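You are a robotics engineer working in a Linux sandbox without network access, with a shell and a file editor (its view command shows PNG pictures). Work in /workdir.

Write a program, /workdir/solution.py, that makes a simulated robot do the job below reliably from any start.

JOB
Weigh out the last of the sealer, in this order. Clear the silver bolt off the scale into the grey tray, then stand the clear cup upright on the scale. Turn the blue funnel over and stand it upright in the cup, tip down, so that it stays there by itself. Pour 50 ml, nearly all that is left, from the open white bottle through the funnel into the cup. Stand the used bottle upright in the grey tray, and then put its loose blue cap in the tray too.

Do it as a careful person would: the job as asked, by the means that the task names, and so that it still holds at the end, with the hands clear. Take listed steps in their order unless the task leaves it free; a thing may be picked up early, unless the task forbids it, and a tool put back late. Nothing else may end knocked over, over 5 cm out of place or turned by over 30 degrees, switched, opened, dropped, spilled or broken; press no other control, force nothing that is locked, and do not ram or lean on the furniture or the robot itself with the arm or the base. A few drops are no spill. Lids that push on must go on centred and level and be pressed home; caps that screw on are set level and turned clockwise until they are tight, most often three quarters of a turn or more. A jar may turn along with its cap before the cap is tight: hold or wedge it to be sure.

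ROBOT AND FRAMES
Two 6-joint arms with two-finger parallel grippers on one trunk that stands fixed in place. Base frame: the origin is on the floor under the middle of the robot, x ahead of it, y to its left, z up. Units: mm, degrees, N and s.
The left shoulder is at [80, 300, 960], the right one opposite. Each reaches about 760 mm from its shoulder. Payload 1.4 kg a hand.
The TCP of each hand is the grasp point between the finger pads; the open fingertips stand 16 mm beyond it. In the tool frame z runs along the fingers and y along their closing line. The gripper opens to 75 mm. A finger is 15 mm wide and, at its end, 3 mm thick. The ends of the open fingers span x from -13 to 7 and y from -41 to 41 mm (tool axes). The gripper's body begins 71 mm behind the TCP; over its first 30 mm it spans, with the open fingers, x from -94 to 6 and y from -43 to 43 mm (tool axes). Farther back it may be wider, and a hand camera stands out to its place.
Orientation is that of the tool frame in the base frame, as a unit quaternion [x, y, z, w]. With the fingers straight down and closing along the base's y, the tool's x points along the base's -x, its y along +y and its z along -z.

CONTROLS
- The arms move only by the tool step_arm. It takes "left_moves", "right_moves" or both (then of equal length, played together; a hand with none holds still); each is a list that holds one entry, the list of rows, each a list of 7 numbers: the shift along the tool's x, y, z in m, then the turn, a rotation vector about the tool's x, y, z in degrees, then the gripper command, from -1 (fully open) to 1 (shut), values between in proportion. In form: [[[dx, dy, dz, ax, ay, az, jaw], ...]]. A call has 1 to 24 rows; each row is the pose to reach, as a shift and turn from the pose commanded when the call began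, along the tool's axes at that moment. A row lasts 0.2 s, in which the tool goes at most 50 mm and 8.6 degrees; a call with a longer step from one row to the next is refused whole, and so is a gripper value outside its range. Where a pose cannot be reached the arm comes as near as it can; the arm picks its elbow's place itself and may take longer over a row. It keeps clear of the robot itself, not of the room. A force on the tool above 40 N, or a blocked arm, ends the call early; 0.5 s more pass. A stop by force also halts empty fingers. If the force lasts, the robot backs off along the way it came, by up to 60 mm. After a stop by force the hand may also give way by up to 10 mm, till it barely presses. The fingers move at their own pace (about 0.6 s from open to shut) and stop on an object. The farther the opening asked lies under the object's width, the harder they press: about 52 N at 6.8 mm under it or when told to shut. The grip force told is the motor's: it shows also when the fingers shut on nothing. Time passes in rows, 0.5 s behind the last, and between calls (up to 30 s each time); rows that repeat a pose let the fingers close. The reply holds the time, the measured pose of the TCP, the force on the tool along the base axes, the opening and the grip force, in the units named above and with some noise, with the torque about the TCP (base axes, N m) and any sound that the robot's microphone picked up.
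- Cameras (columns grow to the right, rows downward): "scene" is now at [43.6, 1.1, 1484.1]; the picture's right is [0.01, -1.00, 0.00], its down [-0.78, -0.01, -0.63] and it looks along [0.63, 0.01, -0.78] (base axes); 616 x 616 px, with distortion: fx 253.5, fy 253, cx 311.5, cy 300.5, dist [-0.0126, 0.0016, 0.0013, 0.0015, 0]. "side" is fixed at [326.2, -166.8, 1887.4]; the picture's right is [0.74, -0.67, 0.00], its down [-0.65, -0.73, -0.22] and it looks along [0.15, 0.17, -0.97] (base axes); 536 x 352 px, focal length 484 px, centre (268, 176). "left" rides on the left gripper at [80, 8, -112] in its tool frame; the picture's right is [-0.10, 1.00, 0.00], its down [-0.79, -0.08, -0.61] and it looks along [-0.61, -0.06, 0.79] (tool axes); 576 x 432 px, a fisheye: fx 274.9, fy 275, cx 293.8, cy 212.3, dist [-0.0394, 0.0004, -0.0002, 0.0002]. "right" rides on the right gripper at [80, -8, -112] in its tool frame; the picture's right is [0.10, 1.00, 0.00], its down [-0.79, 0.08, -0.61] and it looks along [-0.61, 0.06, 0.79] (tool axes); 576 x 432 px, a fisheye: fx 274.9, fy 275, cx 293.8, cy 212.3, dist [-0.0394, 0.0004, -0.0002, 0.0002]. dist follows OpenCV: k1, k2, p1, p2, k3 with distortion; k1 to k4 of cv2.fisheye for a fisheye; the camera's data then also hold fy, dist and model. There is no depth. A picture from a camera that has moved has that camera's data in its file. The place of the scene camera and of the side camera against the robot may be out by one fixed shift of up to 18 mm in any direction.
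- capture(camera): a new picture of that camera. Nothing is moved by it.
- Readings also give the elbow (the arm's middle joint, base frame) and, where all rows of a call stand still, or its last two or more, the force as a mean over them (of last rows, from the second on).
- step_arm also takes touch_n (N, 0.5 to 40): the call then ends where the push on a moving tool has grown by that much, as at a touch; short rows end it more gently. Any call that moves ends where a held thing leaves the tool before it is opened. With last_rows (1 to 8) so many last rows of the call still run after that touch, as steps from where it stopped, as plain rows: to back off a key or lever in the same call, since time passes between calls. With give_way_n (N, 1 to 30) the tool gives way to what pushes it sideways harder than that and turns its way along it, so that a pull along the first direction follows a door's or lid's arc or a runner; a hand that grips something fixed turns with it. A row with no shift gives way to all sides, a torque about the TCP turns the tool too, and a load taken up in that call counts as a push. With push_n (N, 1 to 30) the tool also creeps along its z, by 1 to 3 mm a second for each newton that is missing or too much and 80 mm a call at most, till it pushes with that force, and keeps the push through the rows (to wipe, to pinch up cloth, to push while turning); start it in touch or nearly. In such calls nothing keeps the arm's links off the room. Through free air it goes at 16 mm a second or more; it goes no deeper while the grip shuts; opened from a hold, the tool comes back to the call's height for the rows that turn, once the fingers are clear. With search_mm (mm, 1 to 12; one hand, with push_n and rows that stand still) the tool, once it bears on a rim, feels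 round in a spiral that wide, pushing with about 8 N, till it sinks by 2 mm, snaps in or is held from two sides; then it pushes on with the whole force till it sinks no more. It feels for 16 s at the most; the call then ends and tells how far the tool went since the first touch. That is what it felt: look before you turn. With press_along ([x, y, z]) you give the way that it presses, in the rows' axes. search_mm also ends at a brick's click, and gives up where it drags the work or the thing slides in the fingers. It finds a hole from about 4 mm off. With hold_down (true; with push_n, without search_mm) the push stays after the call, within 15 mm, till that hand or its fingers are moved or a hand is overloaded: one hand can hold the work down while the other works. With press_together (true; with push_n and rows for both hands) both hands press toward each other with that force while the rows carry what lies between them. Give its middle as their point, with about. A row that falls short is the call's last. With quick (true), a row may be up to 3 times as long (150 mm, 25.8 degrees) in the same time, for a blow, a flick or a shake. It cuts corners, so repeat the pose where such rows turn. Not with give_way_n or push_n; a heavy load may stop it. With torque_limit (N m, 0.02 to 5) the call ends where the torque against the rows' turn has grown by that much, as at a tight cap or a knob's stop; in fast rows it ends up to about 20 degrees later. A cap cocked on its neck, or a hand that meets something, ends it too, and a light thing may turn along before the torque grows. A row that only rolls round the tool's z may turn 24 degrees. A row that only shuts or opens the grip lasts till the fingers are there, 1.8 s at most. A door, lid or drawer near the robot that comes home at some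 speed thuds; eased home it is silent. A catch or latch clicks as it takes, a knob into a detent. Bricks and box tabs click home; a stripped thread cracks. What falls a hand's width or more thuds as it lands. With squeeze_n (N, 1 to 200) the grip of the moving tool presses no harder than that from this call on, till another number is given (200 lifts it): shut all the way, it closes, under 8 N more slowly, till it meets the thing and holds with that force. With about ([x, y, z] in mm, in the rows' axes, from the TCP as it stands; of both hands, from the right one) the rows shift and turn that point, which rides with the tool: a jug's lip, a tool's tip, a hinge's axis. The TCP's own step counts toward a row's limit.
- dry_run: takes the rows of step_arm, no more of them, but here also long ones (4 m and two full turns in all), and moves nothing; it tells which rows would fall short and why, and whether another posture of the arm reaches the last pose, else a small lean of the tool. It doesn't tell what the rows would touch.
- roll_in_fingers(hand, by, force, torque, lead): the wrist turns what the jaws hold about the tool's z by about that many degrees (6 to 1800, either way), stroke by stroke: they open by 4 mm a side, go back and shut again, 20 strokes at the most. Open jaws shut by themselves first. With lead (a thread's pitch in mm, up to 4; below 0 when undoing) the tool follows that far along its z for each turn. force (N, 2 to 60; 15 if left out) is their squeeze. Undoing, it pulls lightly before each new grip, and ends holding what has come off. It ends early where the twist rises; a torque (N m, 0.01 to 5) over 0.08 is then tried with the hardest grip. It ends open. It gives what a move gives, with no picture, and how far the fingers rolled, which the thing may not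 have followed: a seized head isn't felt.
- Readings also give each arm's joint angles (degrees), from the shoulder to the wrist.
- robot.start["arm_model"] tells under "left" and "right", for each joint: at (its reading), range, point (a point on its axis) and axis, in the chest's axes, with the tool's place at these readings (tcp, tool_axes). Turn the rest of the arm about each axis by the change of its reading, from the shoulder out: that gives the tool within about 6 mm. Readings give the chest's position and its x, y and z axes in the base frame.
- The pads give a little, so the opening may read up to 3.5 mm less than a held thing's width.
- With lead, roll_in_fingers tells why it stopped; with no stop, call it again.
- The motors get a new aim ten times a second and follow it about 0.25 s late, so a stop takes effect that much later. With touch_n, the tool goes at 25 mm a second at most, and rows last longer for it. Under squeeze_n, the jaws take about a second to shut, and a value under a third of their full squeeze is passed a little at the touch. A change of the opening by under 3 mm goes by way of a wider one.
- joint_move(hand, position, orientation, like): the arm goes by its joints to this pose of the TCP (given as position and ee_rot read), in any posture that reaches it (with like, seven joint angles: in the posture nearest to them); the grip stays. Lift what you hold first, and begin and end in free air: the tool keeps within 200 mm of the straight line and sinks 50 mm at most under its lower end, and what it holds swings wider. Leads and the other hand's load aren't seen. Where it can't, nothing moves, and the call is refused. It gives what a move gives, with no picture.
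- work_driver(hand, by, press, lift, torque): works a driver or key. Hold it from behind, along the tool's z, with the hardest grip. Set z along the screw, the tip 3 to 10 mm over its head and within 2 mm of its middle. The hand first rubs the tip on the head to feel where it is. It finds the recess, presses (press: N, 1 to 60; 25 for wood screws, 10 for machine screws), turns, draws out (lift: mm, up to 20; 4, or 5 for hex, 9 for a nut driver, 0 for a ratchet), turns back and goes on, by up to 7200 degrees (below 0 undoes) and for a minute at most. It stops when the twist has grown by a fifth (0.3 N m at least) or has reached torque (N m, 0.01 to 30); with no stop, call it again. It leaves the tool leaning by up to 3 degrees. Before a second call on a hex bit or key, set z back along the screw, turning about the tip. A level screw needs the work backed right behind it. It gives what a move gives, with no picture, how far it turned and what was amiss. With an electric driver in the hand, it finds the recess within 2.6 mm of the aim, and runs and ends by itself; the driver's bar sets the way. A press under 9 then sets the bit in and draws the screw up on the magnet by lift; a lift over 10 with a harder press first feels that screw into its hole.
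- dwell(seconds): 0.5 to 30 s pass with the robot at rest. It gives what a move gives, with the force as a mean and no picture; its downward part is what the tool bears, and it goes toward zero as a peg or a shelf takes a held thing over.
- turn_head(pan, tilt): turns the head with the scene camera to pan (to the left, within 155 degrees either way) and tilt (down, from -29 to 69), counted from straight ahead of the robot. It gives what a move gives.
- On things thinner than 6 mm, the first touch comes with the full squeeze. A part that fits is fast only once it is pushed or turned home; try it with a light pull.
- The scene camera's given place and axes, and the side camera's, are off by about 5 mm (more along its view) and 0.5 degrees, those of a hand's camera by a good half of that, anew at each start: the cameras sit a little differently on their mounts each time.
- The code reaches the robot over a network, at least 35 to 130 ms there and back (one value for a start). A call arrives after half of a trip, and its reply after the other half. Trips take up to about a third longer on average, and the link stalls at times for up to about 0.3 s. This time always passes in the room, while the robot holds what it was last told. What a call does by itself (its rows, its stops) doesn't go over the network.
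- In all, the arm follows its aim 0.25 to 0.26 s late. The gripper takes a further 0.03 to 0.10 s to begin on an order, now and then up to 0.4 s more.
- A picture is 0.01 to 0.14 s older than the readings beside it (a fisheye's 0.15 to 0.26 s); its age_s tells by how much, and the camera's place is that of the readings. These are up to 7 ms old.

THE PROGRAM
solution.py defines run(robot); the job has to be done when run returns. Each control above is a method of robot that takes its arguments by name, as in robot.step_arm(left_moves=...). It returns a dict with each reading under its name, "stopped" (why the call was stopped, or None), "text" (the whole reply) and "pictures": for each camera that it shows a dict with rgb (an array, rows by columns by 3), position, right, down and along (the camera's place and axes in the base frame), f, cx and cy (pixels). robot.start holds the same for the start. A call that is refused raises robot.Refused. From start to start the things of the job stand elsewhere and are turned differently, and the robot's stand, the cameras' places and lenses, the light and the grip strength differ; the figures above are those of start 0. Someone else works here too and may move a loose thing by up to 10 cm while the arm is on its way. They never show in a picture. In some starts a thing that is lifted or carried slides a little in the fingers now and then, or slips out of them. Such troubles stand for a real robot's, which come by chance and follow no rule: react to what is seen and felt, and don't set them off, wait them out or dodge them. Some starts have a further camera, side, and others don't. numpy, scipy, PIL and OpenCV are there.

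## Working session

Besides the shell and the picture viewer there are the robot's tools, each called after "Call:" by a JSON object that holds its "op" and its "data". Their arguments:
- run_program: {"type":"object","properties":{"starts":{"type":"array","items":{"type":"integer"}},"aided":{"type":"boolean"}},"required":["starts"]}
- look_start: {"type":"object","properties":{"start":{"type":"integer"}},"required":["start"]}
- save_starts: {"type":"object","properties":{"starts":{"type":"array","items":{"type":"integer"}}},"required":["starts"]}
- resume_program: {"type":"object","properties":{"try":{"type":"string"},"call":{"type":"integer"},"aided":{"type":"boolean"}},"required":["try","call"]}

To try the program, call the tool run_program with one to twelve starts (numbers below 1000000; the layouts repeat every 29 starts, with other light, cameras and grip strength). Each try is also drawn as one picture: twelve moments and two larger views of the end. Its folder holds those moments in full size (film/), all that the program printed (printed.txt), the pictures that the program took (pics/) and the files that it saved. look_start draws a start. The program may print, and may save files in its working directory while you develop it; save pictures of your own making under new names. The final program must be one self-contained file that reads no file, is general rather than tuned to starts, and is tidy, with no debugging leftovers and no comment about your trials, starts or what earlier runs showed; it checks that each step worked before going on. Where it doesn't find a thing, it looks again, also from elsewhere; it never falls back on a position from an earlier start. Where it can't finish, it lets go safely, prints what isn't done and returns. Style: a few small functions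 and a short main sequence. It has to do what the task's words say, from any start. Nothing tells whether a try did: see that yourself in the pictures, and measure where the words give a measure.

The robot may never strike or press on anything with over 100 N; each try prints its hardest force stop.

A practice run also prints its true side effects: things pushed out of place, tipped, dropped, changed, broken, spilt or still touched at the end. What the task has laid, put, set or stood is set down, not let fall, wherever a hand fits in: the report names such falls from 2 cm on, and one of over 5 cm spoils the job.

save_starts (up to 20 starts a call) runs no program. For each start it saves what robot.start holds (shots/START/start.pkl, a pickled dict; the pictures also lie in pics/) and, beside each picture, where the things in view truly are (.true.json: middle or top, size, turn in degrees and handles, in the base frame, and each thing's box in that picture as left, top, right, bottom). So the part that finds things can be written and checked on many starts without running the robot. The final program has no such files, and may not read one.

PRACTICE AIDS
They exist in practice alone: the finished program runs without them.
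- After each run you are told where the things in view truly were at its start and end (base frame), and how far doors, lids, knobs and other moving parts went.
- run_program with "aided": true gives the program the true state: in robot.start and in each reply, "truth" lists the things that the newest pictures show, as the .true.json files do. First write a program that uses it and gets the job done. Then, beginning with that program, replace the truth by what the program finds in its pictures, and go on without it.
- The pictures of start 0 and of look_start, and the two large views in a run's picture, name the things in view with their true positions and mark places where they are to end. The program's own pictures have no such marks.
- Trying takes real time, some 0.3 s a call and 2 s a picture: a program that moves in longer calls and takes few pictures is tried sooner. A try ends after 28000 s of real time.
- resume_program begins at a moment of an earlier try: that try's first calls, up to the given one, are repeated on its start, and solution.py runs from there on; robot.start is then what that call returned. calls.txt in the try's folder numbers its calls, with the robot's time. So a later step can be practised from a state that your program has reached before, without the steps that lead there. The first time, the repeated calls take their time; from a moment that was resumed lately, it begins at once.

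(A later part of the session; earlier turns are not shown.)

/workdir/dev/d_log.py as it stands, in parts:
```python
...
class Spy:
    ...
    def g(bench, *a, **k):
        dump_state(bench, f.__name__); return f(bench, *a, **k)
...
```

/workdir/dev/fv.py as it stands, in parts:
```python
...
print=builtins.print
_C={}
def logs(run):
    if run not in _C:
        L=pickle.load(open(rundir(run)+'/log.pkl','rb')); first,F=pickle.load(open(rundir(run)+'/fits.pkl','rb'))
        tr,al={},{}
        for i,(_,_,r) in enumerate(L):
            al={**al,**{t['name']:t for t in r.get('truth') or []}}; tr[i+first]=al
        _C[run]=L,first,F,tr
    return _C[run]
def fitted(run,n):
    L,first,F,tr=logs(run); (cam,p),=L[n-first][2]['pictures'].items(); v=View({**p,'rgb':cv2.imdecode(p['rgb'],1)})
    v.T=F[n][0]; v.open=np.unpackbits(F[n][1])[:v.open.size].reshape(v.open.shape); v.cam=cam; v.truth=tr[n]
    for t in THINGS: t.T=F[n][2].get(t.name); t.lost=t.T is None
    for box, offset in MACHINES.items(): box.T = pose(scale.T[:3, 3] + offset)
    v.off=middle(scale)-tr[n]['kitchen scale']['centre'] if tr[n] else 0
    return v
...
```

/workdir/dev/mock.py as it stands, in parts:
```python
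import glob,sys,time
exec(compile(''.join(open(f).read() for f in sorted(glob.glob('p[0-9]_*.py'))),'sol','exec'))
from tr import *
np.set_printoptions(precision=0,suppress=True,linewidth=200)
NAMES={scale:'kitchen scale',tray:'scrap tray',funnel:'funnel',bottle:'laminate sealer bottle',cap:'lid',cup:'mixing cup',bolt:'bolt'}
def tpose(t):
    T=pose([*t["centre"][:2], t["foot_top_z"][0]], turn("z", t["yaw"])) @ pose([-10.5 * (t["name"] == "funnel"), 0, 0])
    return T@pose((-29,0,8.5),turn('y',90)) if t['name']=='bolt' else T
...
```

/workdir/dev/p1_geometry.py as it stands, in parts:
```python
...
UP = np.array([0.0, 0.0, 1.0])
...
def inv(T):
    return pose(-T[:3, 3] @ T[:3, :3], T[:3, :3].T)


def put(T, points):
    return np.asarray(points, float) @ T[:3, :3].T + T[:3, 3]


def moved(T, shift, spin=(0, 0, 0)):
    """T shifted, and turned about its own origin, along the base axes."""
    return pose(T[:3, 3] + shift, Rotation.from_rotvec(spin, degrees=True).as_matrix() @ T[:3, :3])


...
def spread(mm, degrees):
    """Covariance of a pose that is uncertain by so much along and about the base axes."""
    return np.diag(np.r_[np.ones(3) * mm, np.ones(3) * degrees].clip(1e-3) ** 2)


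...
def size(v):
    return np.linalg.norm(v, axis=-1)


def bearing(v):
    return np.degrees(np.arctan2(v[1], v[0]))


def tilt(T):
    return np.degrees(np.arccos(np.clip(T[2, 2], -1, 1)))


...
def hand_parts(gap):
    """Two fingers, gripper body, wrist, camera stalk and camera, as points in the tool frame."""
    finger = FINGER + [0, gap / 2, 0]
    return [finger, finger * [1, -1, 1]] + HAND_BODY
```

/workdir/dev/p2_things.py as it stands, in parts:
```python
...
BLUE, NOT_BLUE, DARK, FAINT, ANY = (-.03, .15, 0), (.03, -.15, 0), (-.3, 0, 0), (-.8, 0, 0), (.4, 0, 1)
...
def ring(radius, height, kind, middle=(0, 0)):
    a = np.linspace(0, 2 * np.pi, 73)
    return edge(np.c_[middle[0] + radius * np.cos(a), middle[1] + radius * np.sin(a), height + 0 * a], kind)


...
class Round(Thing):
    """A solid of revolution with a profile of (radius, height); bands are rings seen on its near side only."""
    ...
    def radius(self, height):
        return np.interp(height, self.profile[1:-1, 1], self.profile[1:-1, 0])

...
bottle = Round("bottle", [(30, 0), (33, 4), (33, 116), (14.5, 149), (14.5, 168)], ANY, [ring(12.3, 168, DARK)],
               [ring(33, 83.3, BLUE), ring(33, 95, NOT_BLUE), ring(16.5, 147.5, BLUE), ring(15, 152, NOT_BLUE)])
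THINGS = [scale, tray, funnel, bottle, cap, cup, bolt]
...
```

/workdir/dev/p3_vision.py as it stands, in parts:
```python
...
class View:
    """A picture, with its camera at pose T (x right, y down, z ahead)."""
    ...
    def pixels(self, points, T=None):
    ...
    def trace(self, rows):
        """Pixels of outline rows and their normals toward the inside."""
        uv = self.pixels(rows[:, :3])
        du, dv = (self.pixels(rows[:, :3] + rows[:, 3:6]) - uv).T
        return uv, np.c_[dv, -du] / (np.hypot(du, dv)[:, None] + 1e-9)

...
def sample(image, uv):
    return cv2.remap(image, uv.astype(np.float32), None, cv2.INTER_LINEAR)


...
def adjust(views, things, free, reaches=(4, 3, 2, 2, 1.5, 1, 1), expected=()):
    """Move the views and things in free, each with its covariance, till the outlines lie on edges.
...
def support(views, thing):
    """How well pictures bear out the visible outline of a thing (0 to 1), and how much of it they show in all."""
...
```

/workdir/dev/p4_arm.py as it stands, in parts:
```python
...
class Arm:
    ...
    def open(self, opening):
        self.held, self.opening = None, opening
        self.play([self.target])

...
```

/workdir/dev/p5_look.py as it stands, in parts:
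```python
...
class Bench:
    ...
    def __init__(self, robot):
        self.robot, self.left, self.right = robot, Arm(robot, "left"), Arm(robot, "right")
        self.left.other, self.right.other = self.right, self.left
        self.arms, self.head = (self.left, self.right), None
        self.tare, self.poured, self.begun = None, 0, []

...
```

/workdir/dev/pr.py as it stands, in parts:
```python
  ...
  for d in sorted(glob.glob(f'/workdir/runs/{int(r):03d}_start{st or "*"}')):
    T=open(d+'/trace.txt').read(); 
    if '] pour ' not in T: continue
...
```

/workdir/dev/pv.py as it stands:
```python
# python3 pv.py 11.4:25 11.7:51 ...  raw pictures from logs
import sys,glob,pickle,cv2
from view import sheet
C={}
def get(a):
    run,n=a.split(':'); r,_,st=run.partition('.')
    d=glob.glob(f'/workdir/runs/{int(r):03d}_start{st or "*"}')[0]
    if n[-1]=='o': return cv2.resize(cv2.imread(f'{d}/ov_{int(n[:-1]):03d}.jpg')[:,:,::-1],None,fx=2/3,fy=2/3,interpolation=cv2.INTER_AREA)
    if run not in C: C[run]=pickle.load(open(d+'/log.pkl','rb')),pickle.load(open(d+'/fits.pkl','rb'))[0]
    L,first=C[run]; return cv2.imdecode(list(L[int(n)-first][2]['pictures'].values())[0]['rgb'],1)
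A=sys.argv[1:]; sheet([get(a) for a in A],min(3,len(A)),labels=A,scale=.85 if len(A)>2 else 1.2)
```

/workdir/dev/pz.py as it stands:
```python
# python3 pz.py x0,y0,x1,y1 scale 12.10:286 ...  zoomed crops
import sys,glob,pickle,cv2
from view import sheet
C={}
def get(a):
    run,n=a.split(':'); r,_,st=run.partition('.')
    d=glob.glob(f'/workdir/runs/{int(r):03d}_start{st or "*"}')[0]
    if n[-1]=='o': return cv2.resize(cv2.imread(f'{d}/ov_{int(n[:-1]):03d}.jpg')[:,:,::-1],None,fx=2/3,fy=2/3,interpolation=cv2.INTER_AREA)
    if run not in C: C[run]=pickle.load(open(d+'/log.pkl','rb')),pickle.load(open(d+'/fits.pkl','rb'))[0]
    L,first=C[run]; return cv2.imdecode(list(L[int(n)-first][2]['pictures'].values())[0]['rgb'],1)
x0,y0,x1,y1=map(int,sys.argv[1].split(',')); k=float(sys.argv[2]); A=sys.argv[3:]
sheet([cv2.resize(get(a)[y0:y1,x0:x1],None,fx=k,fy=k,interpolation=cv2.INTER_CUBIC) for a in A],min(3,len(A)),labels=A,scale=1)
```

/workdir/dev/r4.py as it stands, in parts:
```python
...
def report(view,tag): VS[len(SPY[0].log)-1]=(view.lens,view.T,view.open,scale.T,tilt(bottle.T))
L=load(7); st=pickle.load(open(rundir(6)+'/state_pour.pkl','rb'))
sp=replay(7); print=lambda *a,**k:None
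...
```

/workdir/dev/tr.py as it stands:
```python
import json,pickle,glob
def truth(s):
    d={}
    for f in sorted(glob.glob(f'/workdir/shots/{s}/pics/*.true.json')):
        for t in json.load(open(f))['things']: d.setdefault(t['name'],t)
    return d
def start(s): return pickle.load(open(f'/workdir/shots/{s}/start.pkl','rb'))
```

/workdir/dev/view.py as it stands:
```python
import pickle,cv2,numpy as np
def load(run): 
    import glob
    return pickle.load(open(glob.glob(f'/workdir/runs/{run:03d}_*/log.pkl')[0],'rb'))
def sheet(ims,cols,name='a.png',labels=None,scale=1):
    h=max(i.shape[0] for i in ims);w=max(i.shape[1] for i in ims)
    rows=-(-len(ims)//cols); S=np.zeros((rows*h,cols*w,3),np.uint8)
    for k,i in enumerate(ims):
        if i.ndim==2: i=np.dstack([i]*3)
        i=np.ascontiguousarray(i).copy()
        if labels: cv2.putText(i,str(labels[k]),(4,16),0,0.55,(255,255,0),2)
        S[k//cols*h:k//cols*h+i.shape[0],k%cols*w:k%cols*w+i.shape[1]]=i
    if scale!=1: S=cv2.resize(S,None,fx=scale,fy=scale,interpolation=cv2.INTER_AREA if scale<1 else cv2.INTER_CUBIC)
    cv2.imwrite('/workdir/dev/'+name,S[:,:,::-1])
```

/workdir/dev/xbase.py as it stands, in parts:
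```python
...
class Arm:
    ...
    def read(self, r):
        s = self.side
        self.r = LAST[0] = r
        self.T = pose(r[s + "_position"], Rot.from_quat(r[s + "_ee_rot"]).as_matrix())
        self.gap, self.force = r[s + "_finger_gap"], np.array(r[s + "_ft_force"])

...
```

View /workdir/dev/a.png

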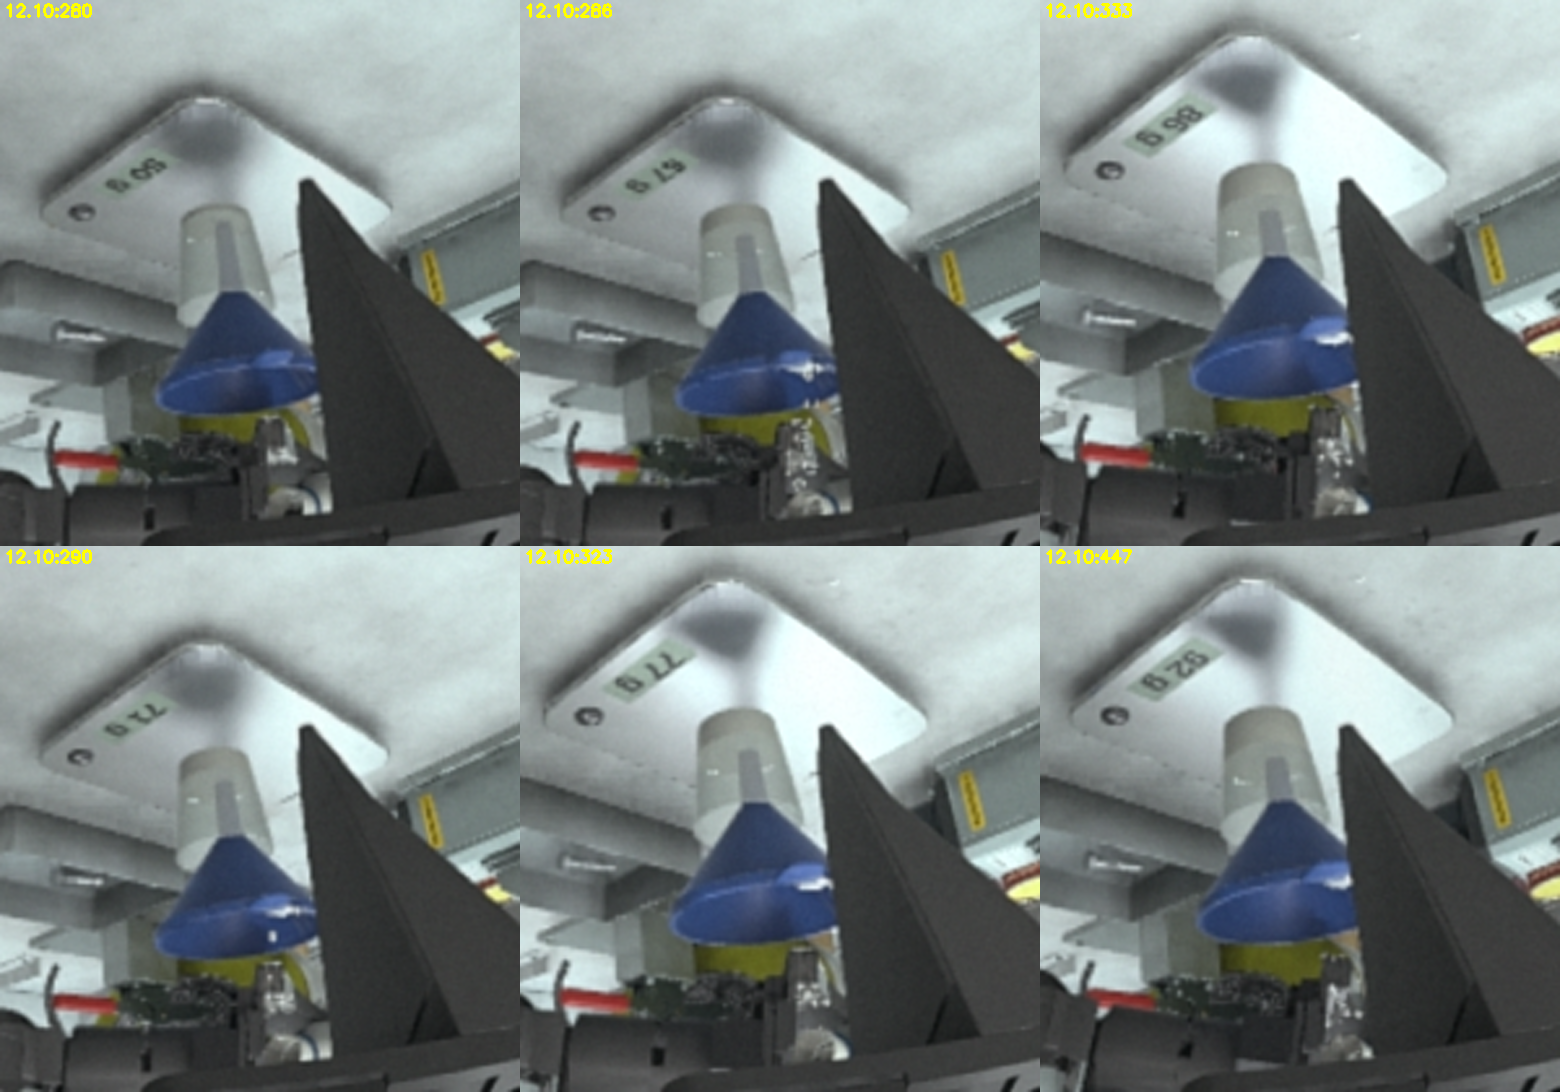

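```bash
cd /workdir/dev; cat fv.py; cat > s2.py <<'E'
import glob,sys,re,pickle
exec(compile(''.join(open(f).read() for f in sorted(glob.glob('p[0-9]_*.py'))),'sol','exec'))
from view import sheet
np.set_printoptions(precision=0,suppress=True,linewidth=200)
ims=[];lab=[]
for d in sorted(glob.glob('/workdir/runs/01[12]_start*')):
    T=open(d+'/trace.txt').read()
    if '] pour ' not in T: continue
    T=T[T.index('] pour '):]
    L=pickle.load(open(d+'/log.pkl','rb')); F=pickle.load(open(d+'/fits.pkl','rb'))[1]
    st=pickle.load(open(d+'/state_pour.pkl','rb')); mount=st['arms'][1]['mount']
    ns=[int(n) for n in re.findall(r'\[(\d+)\] look r',T) if int(n) in F and tilt(F[int(n)][2]['bottle'])>97.5]
    n=ns[0]; cam,_,P=F[n]; tool=cam@inv(mount); B=P['bottle']; mouth=put(B,UP*168); g=inv(B)@tool
    pts=put(tool,np.vstack(hand_parts(64)[:3])); low=pts[pts[:,2]<mouth[2]-12]
    print(d[-11:],T.splitlines()[0][7:11],'pitch %.0f h %.0f'%(tilt(g)-90,g[2,3]),'elev %.0f'%np.degrees(np.arcsin(-np.cross(tool[:3,1],B[:3,2])[2]*np.sign(np.cross(tool[:3,1],B[:3,2])@tool[:3,2]))),'mouth',mouth-P['funnel'][:3,3],'stream-hand %.0f'%size((low-mouth)[:,:2]).min())
    for k in range(n+1,n+4):
        if L[k][0]=='capture' and 'left' in L[k][2]['pictures'] and k in F:
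            p=dict(L[k][2]['pictures']['left']); p['rgb']=cv2.imdecode(p['rgb'],1); v=View(p); v.T=F[k][0]
            c=v.pixels((mouth+P['funnel'][:3,3])/2).round().astype(int); z=3
            im=cv2.resize(np.pad(p['rgb'],((60,60),(60,60),(0,0)))[c[1]:c[1]+120,c[0]:c[0]+120],None,fx=z,fy=z,interpolation=cv2.INTER_CUBIC)
            for base,col in ((mouth,(255,0,0)),(P['funnel'][:3,3]+UP*60,(0,255,0))):
                for u in v.pixels(base-UP*np.arange(0,120,20)[:,None]): cv2.circle(im,tuple(((u-c+60+.5)*z).astype(int)),1,col,-1)
            ims.append(im); lab.append(d[-11:]); break
sheet(ims,4,labels=lab)
E
OMP_NUM_THREADS=1 python3 s2.py
```

```text
# fitted views from logs: exec(open('fv.py').read()); v=fitted('11.4',12)
exec(open('/workdir/dev/rp.py').read())
print=builtins.print
_C={}
def logs(run):
    if run not in _C:
        L=pickle.load(open(rundir(run)+'/log.pkl','rb')); first,F=pickle.load(open(rundir(run)+'/fits.pkl','rb'))
        tr,al={},{}
        for i,(_,_,r) in enumerate(L):
            al={**al,**{t['name']:t for t in r.get('truth') or []}}; tr[i+first]=al
        _C[run]=L,first,F,tr
    return _C[run]
def fitted(run,n):
    L,first,F,tr=logs(run); (cam,p),=L[n-first][2]['pictures'].items(); v=View({**p,'rgb':cv2.imdecode(p['rgb'],1)})
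    v.T=F[n][0]; v.open=np.unpackbits(F[n][1])[:v.open.size].reshape(v.open.shape); v.cam=cam; v.truth=tr[n]
    for t in THINGS: t.T=F[n][2].get(t.name); t.lost=t.T is None
    for box, offset in MACHINES.items(): box.T = pose(scale.T[:3, 3] + offset)
    v.off=middle(scale)-tr[n]['kitchen scale']['centre'] if tr[n] else 0
    return v
def crop(v,c,r=60,k=3,im=None):
    return cv2.resize(cv2.getRectSubPix(v.lens['rgb'] if im is None else im,(2*r,2*r),tuple(map(float,c))),None,fx=k,fy=k,interpolation=cv2.INTER_CUBIC)
/011_start0 70.0 pitch 31 h 71 elev 18 mouth [ 2. -8. 86.] stream-hand 20
/011_start1 60.0 pitch 31 h 73 elev 30 mouth [ 0. -8. 60.] stream-hand 24
011_start18 120. pitch 31 h 75 elev 9 mouth [ 5. -3. 92.] stream-hand 17
/011_start2 60.0 pitch 29 h 72 elev 21 mouth [ 1. -6. 60.] stream-hand 25
/011_start9 80.0 pitch 30 h 72 elev 29 mouth [ 4. -6. 72.] stream-hand 24
012_start10 140. pitch 38 h 73 elev -1 mouth [ 9. -0. 81.] stream-hand 4
012_start12 120. pitch 32 h 73 elev -0 mouth [ 6. -4. 78.] stream-hand 10
012_start15 70.0 pitch 31 h 72 elev 39 mouth [ 3. -6. 65.] stream-hand 27
012_start21 90.0 pitch 33 h 78 elev 30 mouth [ 2. -2. 65.] stream-hand 21
012_start26 59.9 pitch 30 h 74 elev 29 mouth [ 1. -8. 65.] stream-hand 25
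012_start47 110. pitch 31 h 73 elev -1 mouth [ 6. -2. 84.] stream-hand 14
/012_start5 70.0 pitch 28 h 71 elev 39 mouth [ 2. -7. 65.] stream-hand 44
/012_start6 70.0 pitch 31 h 74 elev 29 mouth [ 1. -8. 71.] stream-hand 24
012_start60 100. pitch 30 h 74 elev 11 mouth [ 5. -9. 79.] stream-hand 20
/012_start7 120. pitch 32 h 73 elev 0 mouth [ 9. -4. 80.] stream-hand 13
```

View /workdir/dev/a.png

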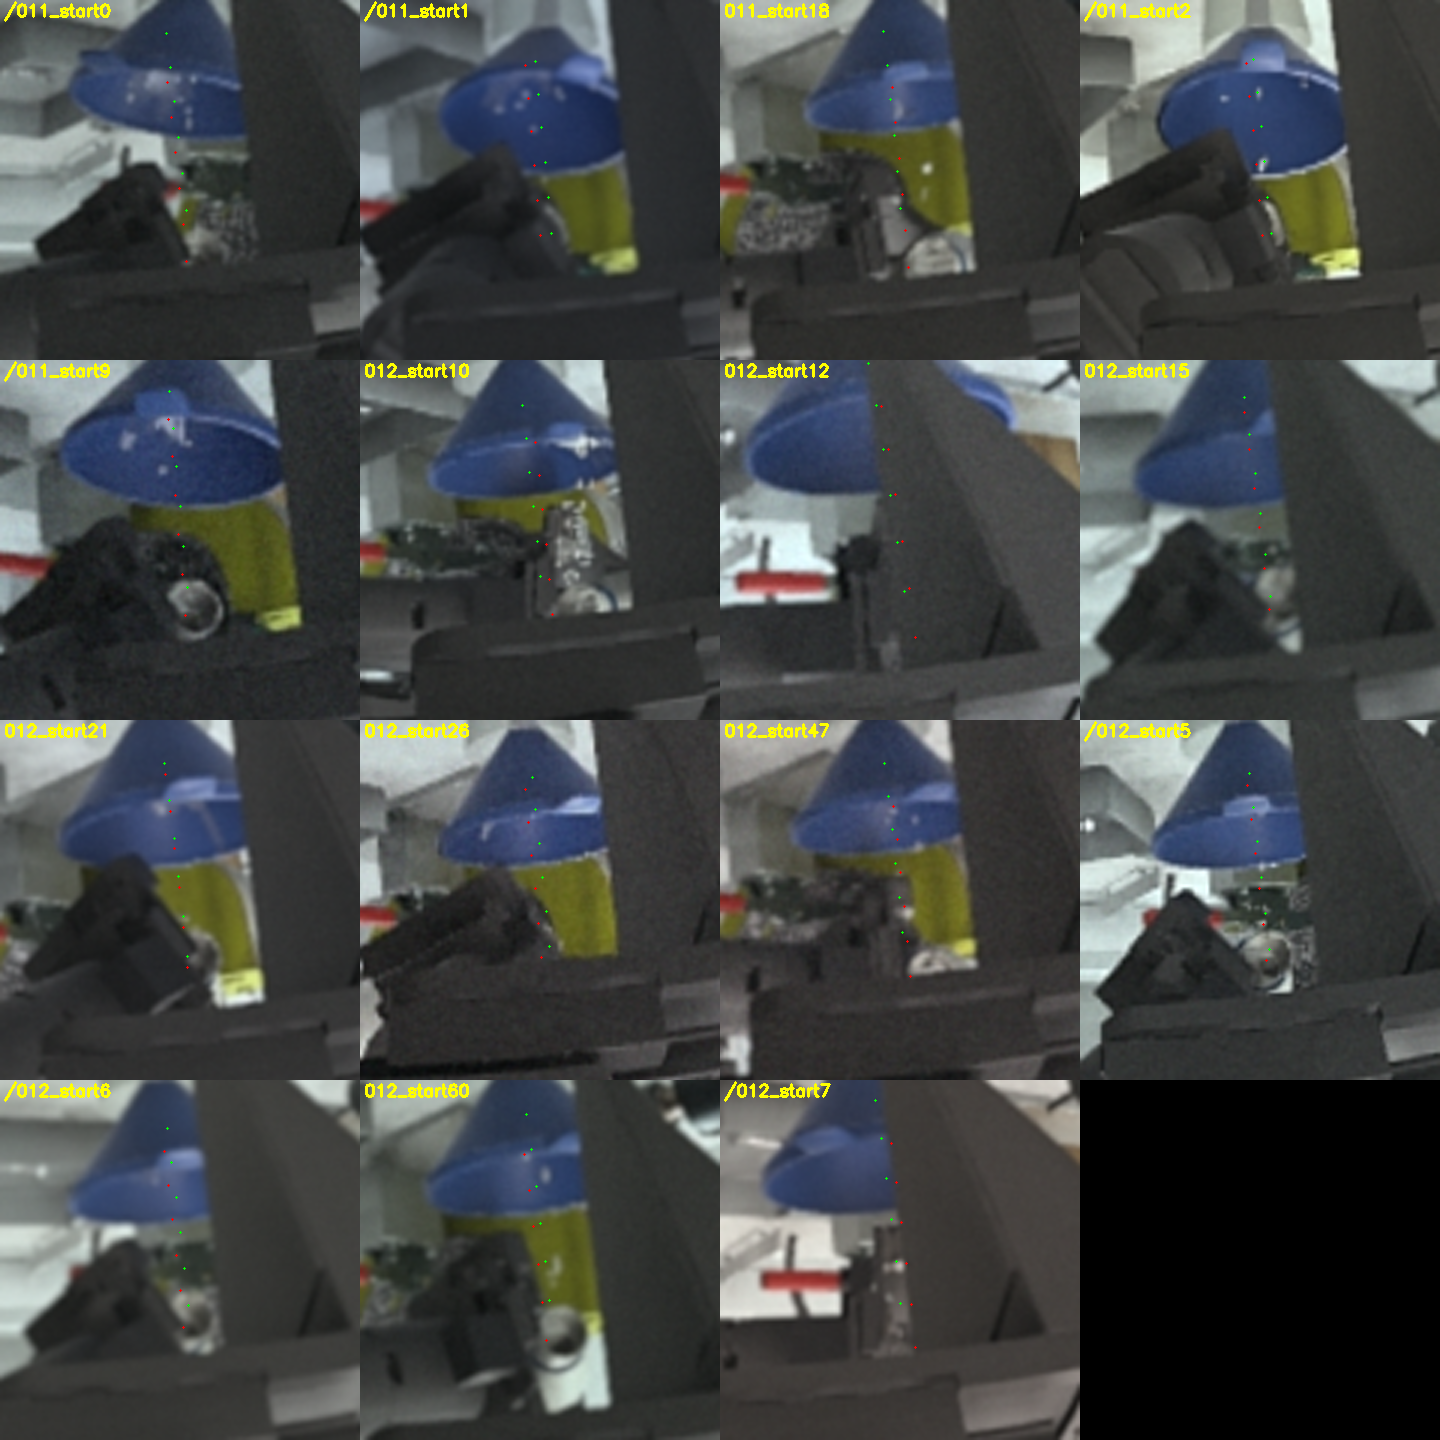

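```bash
cd /workdir/dev; python3 pv.py 12.10:198o 12.10:201o 12.10:204o 12.10:210o 12.10:213o 12.10:265o && echo ok; cat rp.py
```

```text
ok
# replay helper: exec(open('rp.py').read())
import glob,sys,os
exec(compile(''.join(open(f).read() for f in sorted(glob.glob('/workdir/dev/p[0-9]_*.py'))+['/workdir/dev/d_log.py']),'sol','exec'))
from view import sheet
from tr import truth
def rundir(run):
    r,_,st=str(run).partition('.'); return glob.glob(f'/workdir/runs/{int(r):03d}_start{st or "*"}')[0]
def load(run):
    L=pickle.load(open(rundir(run)+'/log.pkl','rb'))
    for _,_,r in L:
        for p in (r.get('pictures') or {}).values():
            if p['rgb'].ndim<3: p['rgb']=cv2.imdecode(p['rgb'],1)
    return L
class End(Exception): pass
class Replay:
    class Refused(Exception): pass
    def __init__(s,L,i=0): s.L,s.i,s.start=L,i,L[0][2]
    def __getattr__(s,name):
        def f(**k):
            s.i+=1
            if s.i>=len(s.L) or s.L[s.i][0]!=name: raise End((s.i,name))
            return s.L[s.i][2]
        return f
def replay(run):
    os.makedirs('/tmp/rp',exist_ok=True); os.chdir('/tmp/rp')
    LOUD[0]=True; SPY[0]=Spy(Replay(load(run))); return SPY[0]
def tpose(t):
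    T=pose([*t["centre"][:2], t["foot_top_z"][0]], turn("z", t["yaw"])) @ pose([-10.5 * (t["name"] == "funnel"), 0, 0])
    return T@pose((-29,0,8.5),turn('y',90)) if t['name']=='bolt' else T
```

View /workdir/dev/a.png

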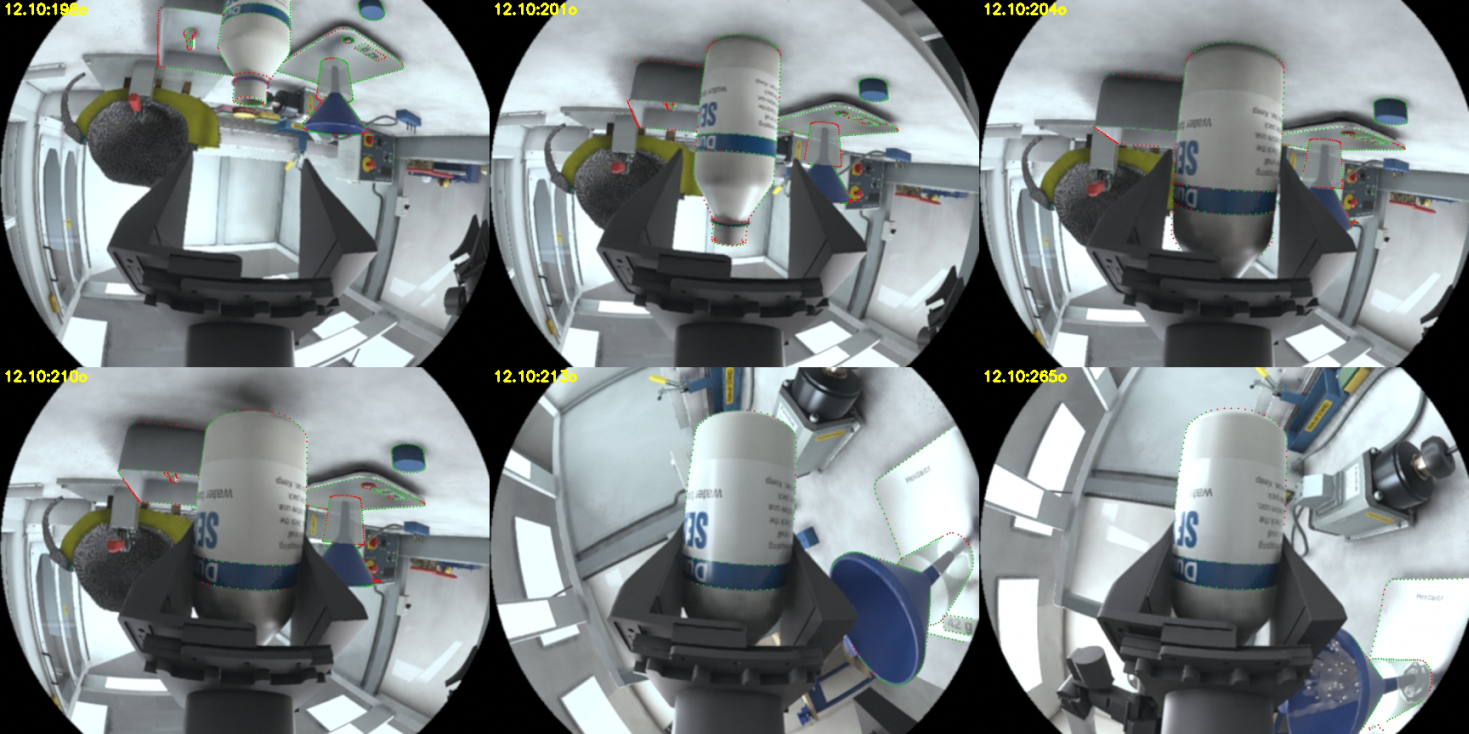

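```bash
cd /workdir/dev; cat > s3.py <<'E'
exec(open('fv.py').read())
np.set_printoptions(precision=1,suppress=True,linewidth=220)
HS=[6,15,25,35,50,65,80,90,100,110,120,130,140,156,164]
A=[];Z=[]
for d in sorted(glob.glob('/workdir/runs/012_start*')):
    run='12.'+d.split('start')[1]; T=open(d+'/trace.txt').read()
    if '] pour ' not in T: continue
    T=T[T.index('== pour'):T.index('] pour ')]
    for n in map(int,re.findall(r'\[(\d+)\] look r.*gap 75',T)[1:]):
        v=fitted(run,n); tt=v.truth['laminate sealer bottle']; est=bottle.T
        bottle.T=moved(tpose(tt),v.off*[1,1,0]); e=v.T[:3,3]-bottle.T[:3,3]; a=bearing(e); D=size(e[:2]); out=[]
        for h in HS:
            rs=[]
            for s in (1,-1):
                R=bottle.radius(h)+np.arange(-4,4.01,.1); ang=np.radians(a)+s*np.arccos(R/D)
                P=np.stack([bottle.T[:3,3]+np.c_[R*np.cos(ang),R*np.sin(ang),R*0+h+dh] for dh in (-2,-1,0,1,2)])
                uv=v.pixels(P); g=abs(np.gradient(cv2.GaussianBlur(sample(v.tones[...,0],uv).mean(0)[None],(0,0),3)[0]))
                rs.append(R[g.argmax()] if sample(v.open,uv).min() and g.max()>.5 else np.nan)
            out.append(np.mean(rs))
        zs=[]
        for h,ch,R in ((83.3,1,33),(95,1,33),(25,0,33)):
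            H=h+np.arange(-5,5,.1); P=np.stack([bottle.T[:3,3]+np.c_[R*np.cos(np.radians(a+b))+0*H,R*np.sin(np.radians(a+b))+0*H,H] for b in range(-15,16,5)])
            g=abs(np.gradient(cv2.GaussianBlur(sample(v.tones[...,0],v.pixels(P)).mean(0)[None],(0,0),3)[0])); zs.append(H[g.argmax()])
        A.append(out); Z.append(zs); print(run,n,'D%.0f'%D,'rel%4.0f'%((a-tt['yaw'])%360),'near %.1f'%((est[:2,3]-bottle.T[:2,3])@e[:2]/D),np.array(out),np.array(zs))
print(HS,np.nanmedian(A,0),np.median(Z,0),tt)
E
OMP_NUM_THREADS=1 python3 s3.py 2>&1 | grep -v Warn
```

```text
Traceback (most recent call last):
  File "/workdir/dev/s3.py", line 9, in <module>
    for n in map(int,re.findall(r'\[(\d+)\] look r.*gap 75',T)[1:]):
                     ^^
NameError: name 're' is not defined. Did you forget to import 're'?
```

```bash
cd /workdir/dev; sed -i 's/^import glob,sys,os$/import glob,sys,os,re/' rp.py; OMP_NUM_THREADS=1 python3 s3.py 2>&1 | grep -v Warn
```

```text
12.10 201 D195 rel 196 near 4.0 [33.4 33.6 33.4 33.7 33.8 31.8 33.5 32.3 33.6 33.5 31.4 25.4 19.6 13.4 13.3] [82.6 95.4 20.6]
12.10 204 D152 rel 197 near 4.4 [33.7 33.  33.7 34.1 34.1  nan  nan  nan  nan  nan  nan  nan  nan  nan  nan] [83.1 96.3 22.9]
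12.21 212 D190 rel 191 near 2.1 [31.7 32.2 32.5 32.8 33.2 31.9 33.4 33.2 32.9 33.7 32.6 25.8  nan 14.  13.7] [82.7 95.6 26.4]
12.21 215 D143 rel 192 near 0.9 [31.9 32.5 32.6 33.4 31.9  nan  nan  nan  nan  nan  nan  nan  nan  nan  nan] [83.  96.1 28.7]
12.5 138 D193 rel  93 near 2.5 [32.  32.5 34.1 33.2 33.2 33.8 33.4 33.2 33.1 32.9 29.5 22.8 16.6 14.1 12.7] [82.8 95.7 25.3]
12.5 141 D147 rel  94 near 2.2 [32.6 33.1 33.4 33.7 33.5  nan  nan  nan  nan  nan 31.7  nan  nan  nan  nan] [83.4 96.6 27.6]
12.60 266 D187 rel 265 near -0.4 [31.2 31.8 31.9 32.  32.6 33.2 33.2 33.1 33.2 32.5 30.3 24.3 18.  14.4 13.4] [82.8 95.6 21.8]
12.60 269 D139 rel 267 near -0.0 [32.3 32.2 32.2 33.1 33.2  nan  nan  nan  nan  nan  nan  nan  nan  nan  nan] [82.7 91.7 28.8]
[6, 15, 25, 35, 50, 65, 80, 90, 100, 110, 120, 130, 140, 156, 164] [32.1 32.5 33.  33.2 33.2 32.5 33.4 33.1 33.1 33.2 31.4 24.8 18.  14.  13.3] [82.8 95.6 25.8] {'name': 'laminate sealer bottle', 'centre': [418.0, -211.0, 884.0], 'size': [66.0, 66.0, 168.0], 'yaw': -84.0, 'tilt': 0, 'foot_top_z': [800.0, 968.0]}
```

```bash
cd /workdir/dev; cat > s4.py <<'E'
exec(open('fv.py').read())
np.set_printoptions(precision=1,suppress=True,linewidth=220)
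S=[]
for d in sorted(glob.glob('/workdir/runs/012_start*')):
    run='12.'+d.split('start')[1]; T=open(d+'/trace.txt').read()
    if '] pour ' not in T: continue
    mount=pickle.load(open(d+'/state_pour.pkl','rb'))['arms'][1]['mount']
    T=T[T.index('== pour'):T.index('poured')]
    n0=int(re.findall(r'\[(\d+)\] look r.*gap 7',T)[-1]); v=fitted(run,n0); g0=inv(bottle.T)@v.T@inv(mount)
    ns=list(map(int,re.findall(r'\[(\d+)\] look r.*gap 6',T)))
    for n in ns[:3]:
        v=fitted(run,n); S.append((run,v,{t:t.T for t in THINGS},v.T@inv(mount),tilt(g0)))
    _C.clear()
def model(prof,b0,b1,rb):
    Round.__init__(bottle,'bottle',prof,ANY,[ring(12.3,168,DARK)],[ring(rb,b0,BLUE),ring(rb,b1,NOT_BLUE)]); bottle.lost=False
for m in [([(30,0),(33,4),(33,116),(14.5,149),(14.5,168)],83.3,95,33),
          ([(30,0),(33,4),(33,116),(14.5,149),(14.5,168)],82.8,96,33.2),
          ([(30,0),(32.3,4),(33.2,28),(33.2,117),(14.5,146),(13.7,168)],82.8,96,33.2),
          ([(30,0),(32.5,4),(33.5,117),(14.5,146),(13.7,168)],82.8,96,33.2),
          ([(31,0),(32.3,2),(33.2,28),(33.2,117),(14.5,146),(13.7,168)],82.8,96,33.2),
          ([(29,0),(32,4),(33.3,40),(33.3,117),(14.5,146),(13.7,168)],82.8,96,33.3),
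          ([(30.5,0),(32,3),(33.3,40),(33.3,117),(14.5,146),(13.7,168)],82.8,96,33.3),
          ]:
    model(*m); out=[]
    for run,v,P,tool,t0 in S:
        for t in P: t.T=P[t]
        adjust([v],[bottle],{bottle:spread(10,10)},(4,3,2,1.5,1,1,1)); g=inv(bottle.T)@tool
        out.append((tilt(g)-t0,g[2,3],g[:2,3]@g[:2,2]/size(g[:2,2]),support([v],bottle)[0]*100))
    out=np.array(out); print(np.median(out,0),out.std(0),out[:,0].round().astype(int))
E
OMP_NUM_THREADS=1 python3 s4.py 2>&1 | grep -v Warn; python3 pz.py 200,30,420,330 2.4 12.10:213 12.5:153 12.60:280
```

```text
Traceback (most recent call last):
  File "/workdir/dev/s4.py", line 12, in <module>
    v=fitted(run,n); S.append((run,v,{t:t.T for t in THINGS},v.T@inv(mount),tilt(g0)))
  File "<string>", line 15, in fitted
KeyError: 175Traceback (most recent call last):
  File "/workdir/dev/pz.py", line 12, in <module>
    sheet([cv2.resize(get(a)[y0:y1,x0:x1],None,fx=k,fy=k,interpolation=cv2.INTER_CUBIC) for a in A],min(3,len(A)),labels=A,scale=1)
                      ~~~^^^
  File "/workdir/dev/pz.py", line 10, in get
    L,first=C[run]; return cv2.imdecode(list(L[int(n)-first][2]['pictures'].values())[0]['rgb'],1)
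                                        ~~~~~~~~~~~~~~~~~~~~~~~~~~~~~~~~~~~~~~~~~~~~~^^^
IndexError: list index out of range
```

```bash
cd /workdir/dev; sed -i 's/    for n in ns\[:3\]:/    for n in [n for n in ns if n in logs(run)[2]][:3]:/; s/n0=int(re.findall(r.\\\[(\\d+)\\\] look r.\*gap 7.,T)\[-1\]);/&n0-=n0 not in logs(run)[2];/' s4.py; OMP_NUM_THREADS=1 python3 s4.py 2>&1 | grep -v Warn; python3 pz.py 200,30,420,330 2.4 12.10:213 12.5:151 12.60:277 && echo ok
```

```text
[ 4.5 73.   3.2 64.6] [1.8 1.6 2.9 5.4] [4 3 3 6 5 6 5 4 1 1 7 7 5 4 4 6 5 5 0 1 0 5 5 4 4 4 3 6 5 5]
[-0.4 74.4 -1.9 68.3] [1.5 1.7 2.3 5. ] [-1 -2 -1  1  0 -1 -1  0 -1  0  4  4  0 -1 -1  2  0  0 -1 -1 -1  1  0  0  0 -2 -2  0  0  0]
[-1.1 74.4 -2.3 67.7] [1.4 1.8 2.2 4.2] [-1 -2 -2  0  0 -1 -1 -1 -1 -1  3  3 -1 -2 -2  0 -1 -1 -2 -2 -2  0  0 -1 -2 -2 -3  0 -1  0]
[-0.8 74.4 -2.2 64.6] [1.5 1.7 2.4 3.7] [-1 -2 -2  0 -1  0 -2 -1 -2 -1  4  4 -1 -1 -1  1 -1 -1 -2 -1 -1  0  0 -1 -1 -1 -3  0  0  0]
[-0.3 74.1 -2.7 65.5] [1.4 1.7 2.3 3.9] [ 0 -1 -1  0  0  0 -1  0 -1 -1  5  5  0  0 -1  1  0  0 -1  0 -1  1  1  0 -1  0 -2  0  0  1]
[-1.4 74.7 -1.8 67.4] [1.2 1.8 2.1 4.6] [-2 -2 -3 -1 -1 -1 -2 -2 -2 -1  3  2 -1 -2 -2  0 -1 -1 -2 -2 -3  0  0 -1 -2 -2 -2  0 -1  0]
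[-0.7 74.3 -2.5 64.8] [1.4 1.7 2.2 3.7] [-1 -1 -2 -1  0 -1 -2 -1 -1 -1  4  4 -1 -1 -1  1 -1  0 -1 -1 -1  1  1  0 -2 -1 -2  0 -1  0]
ok
```

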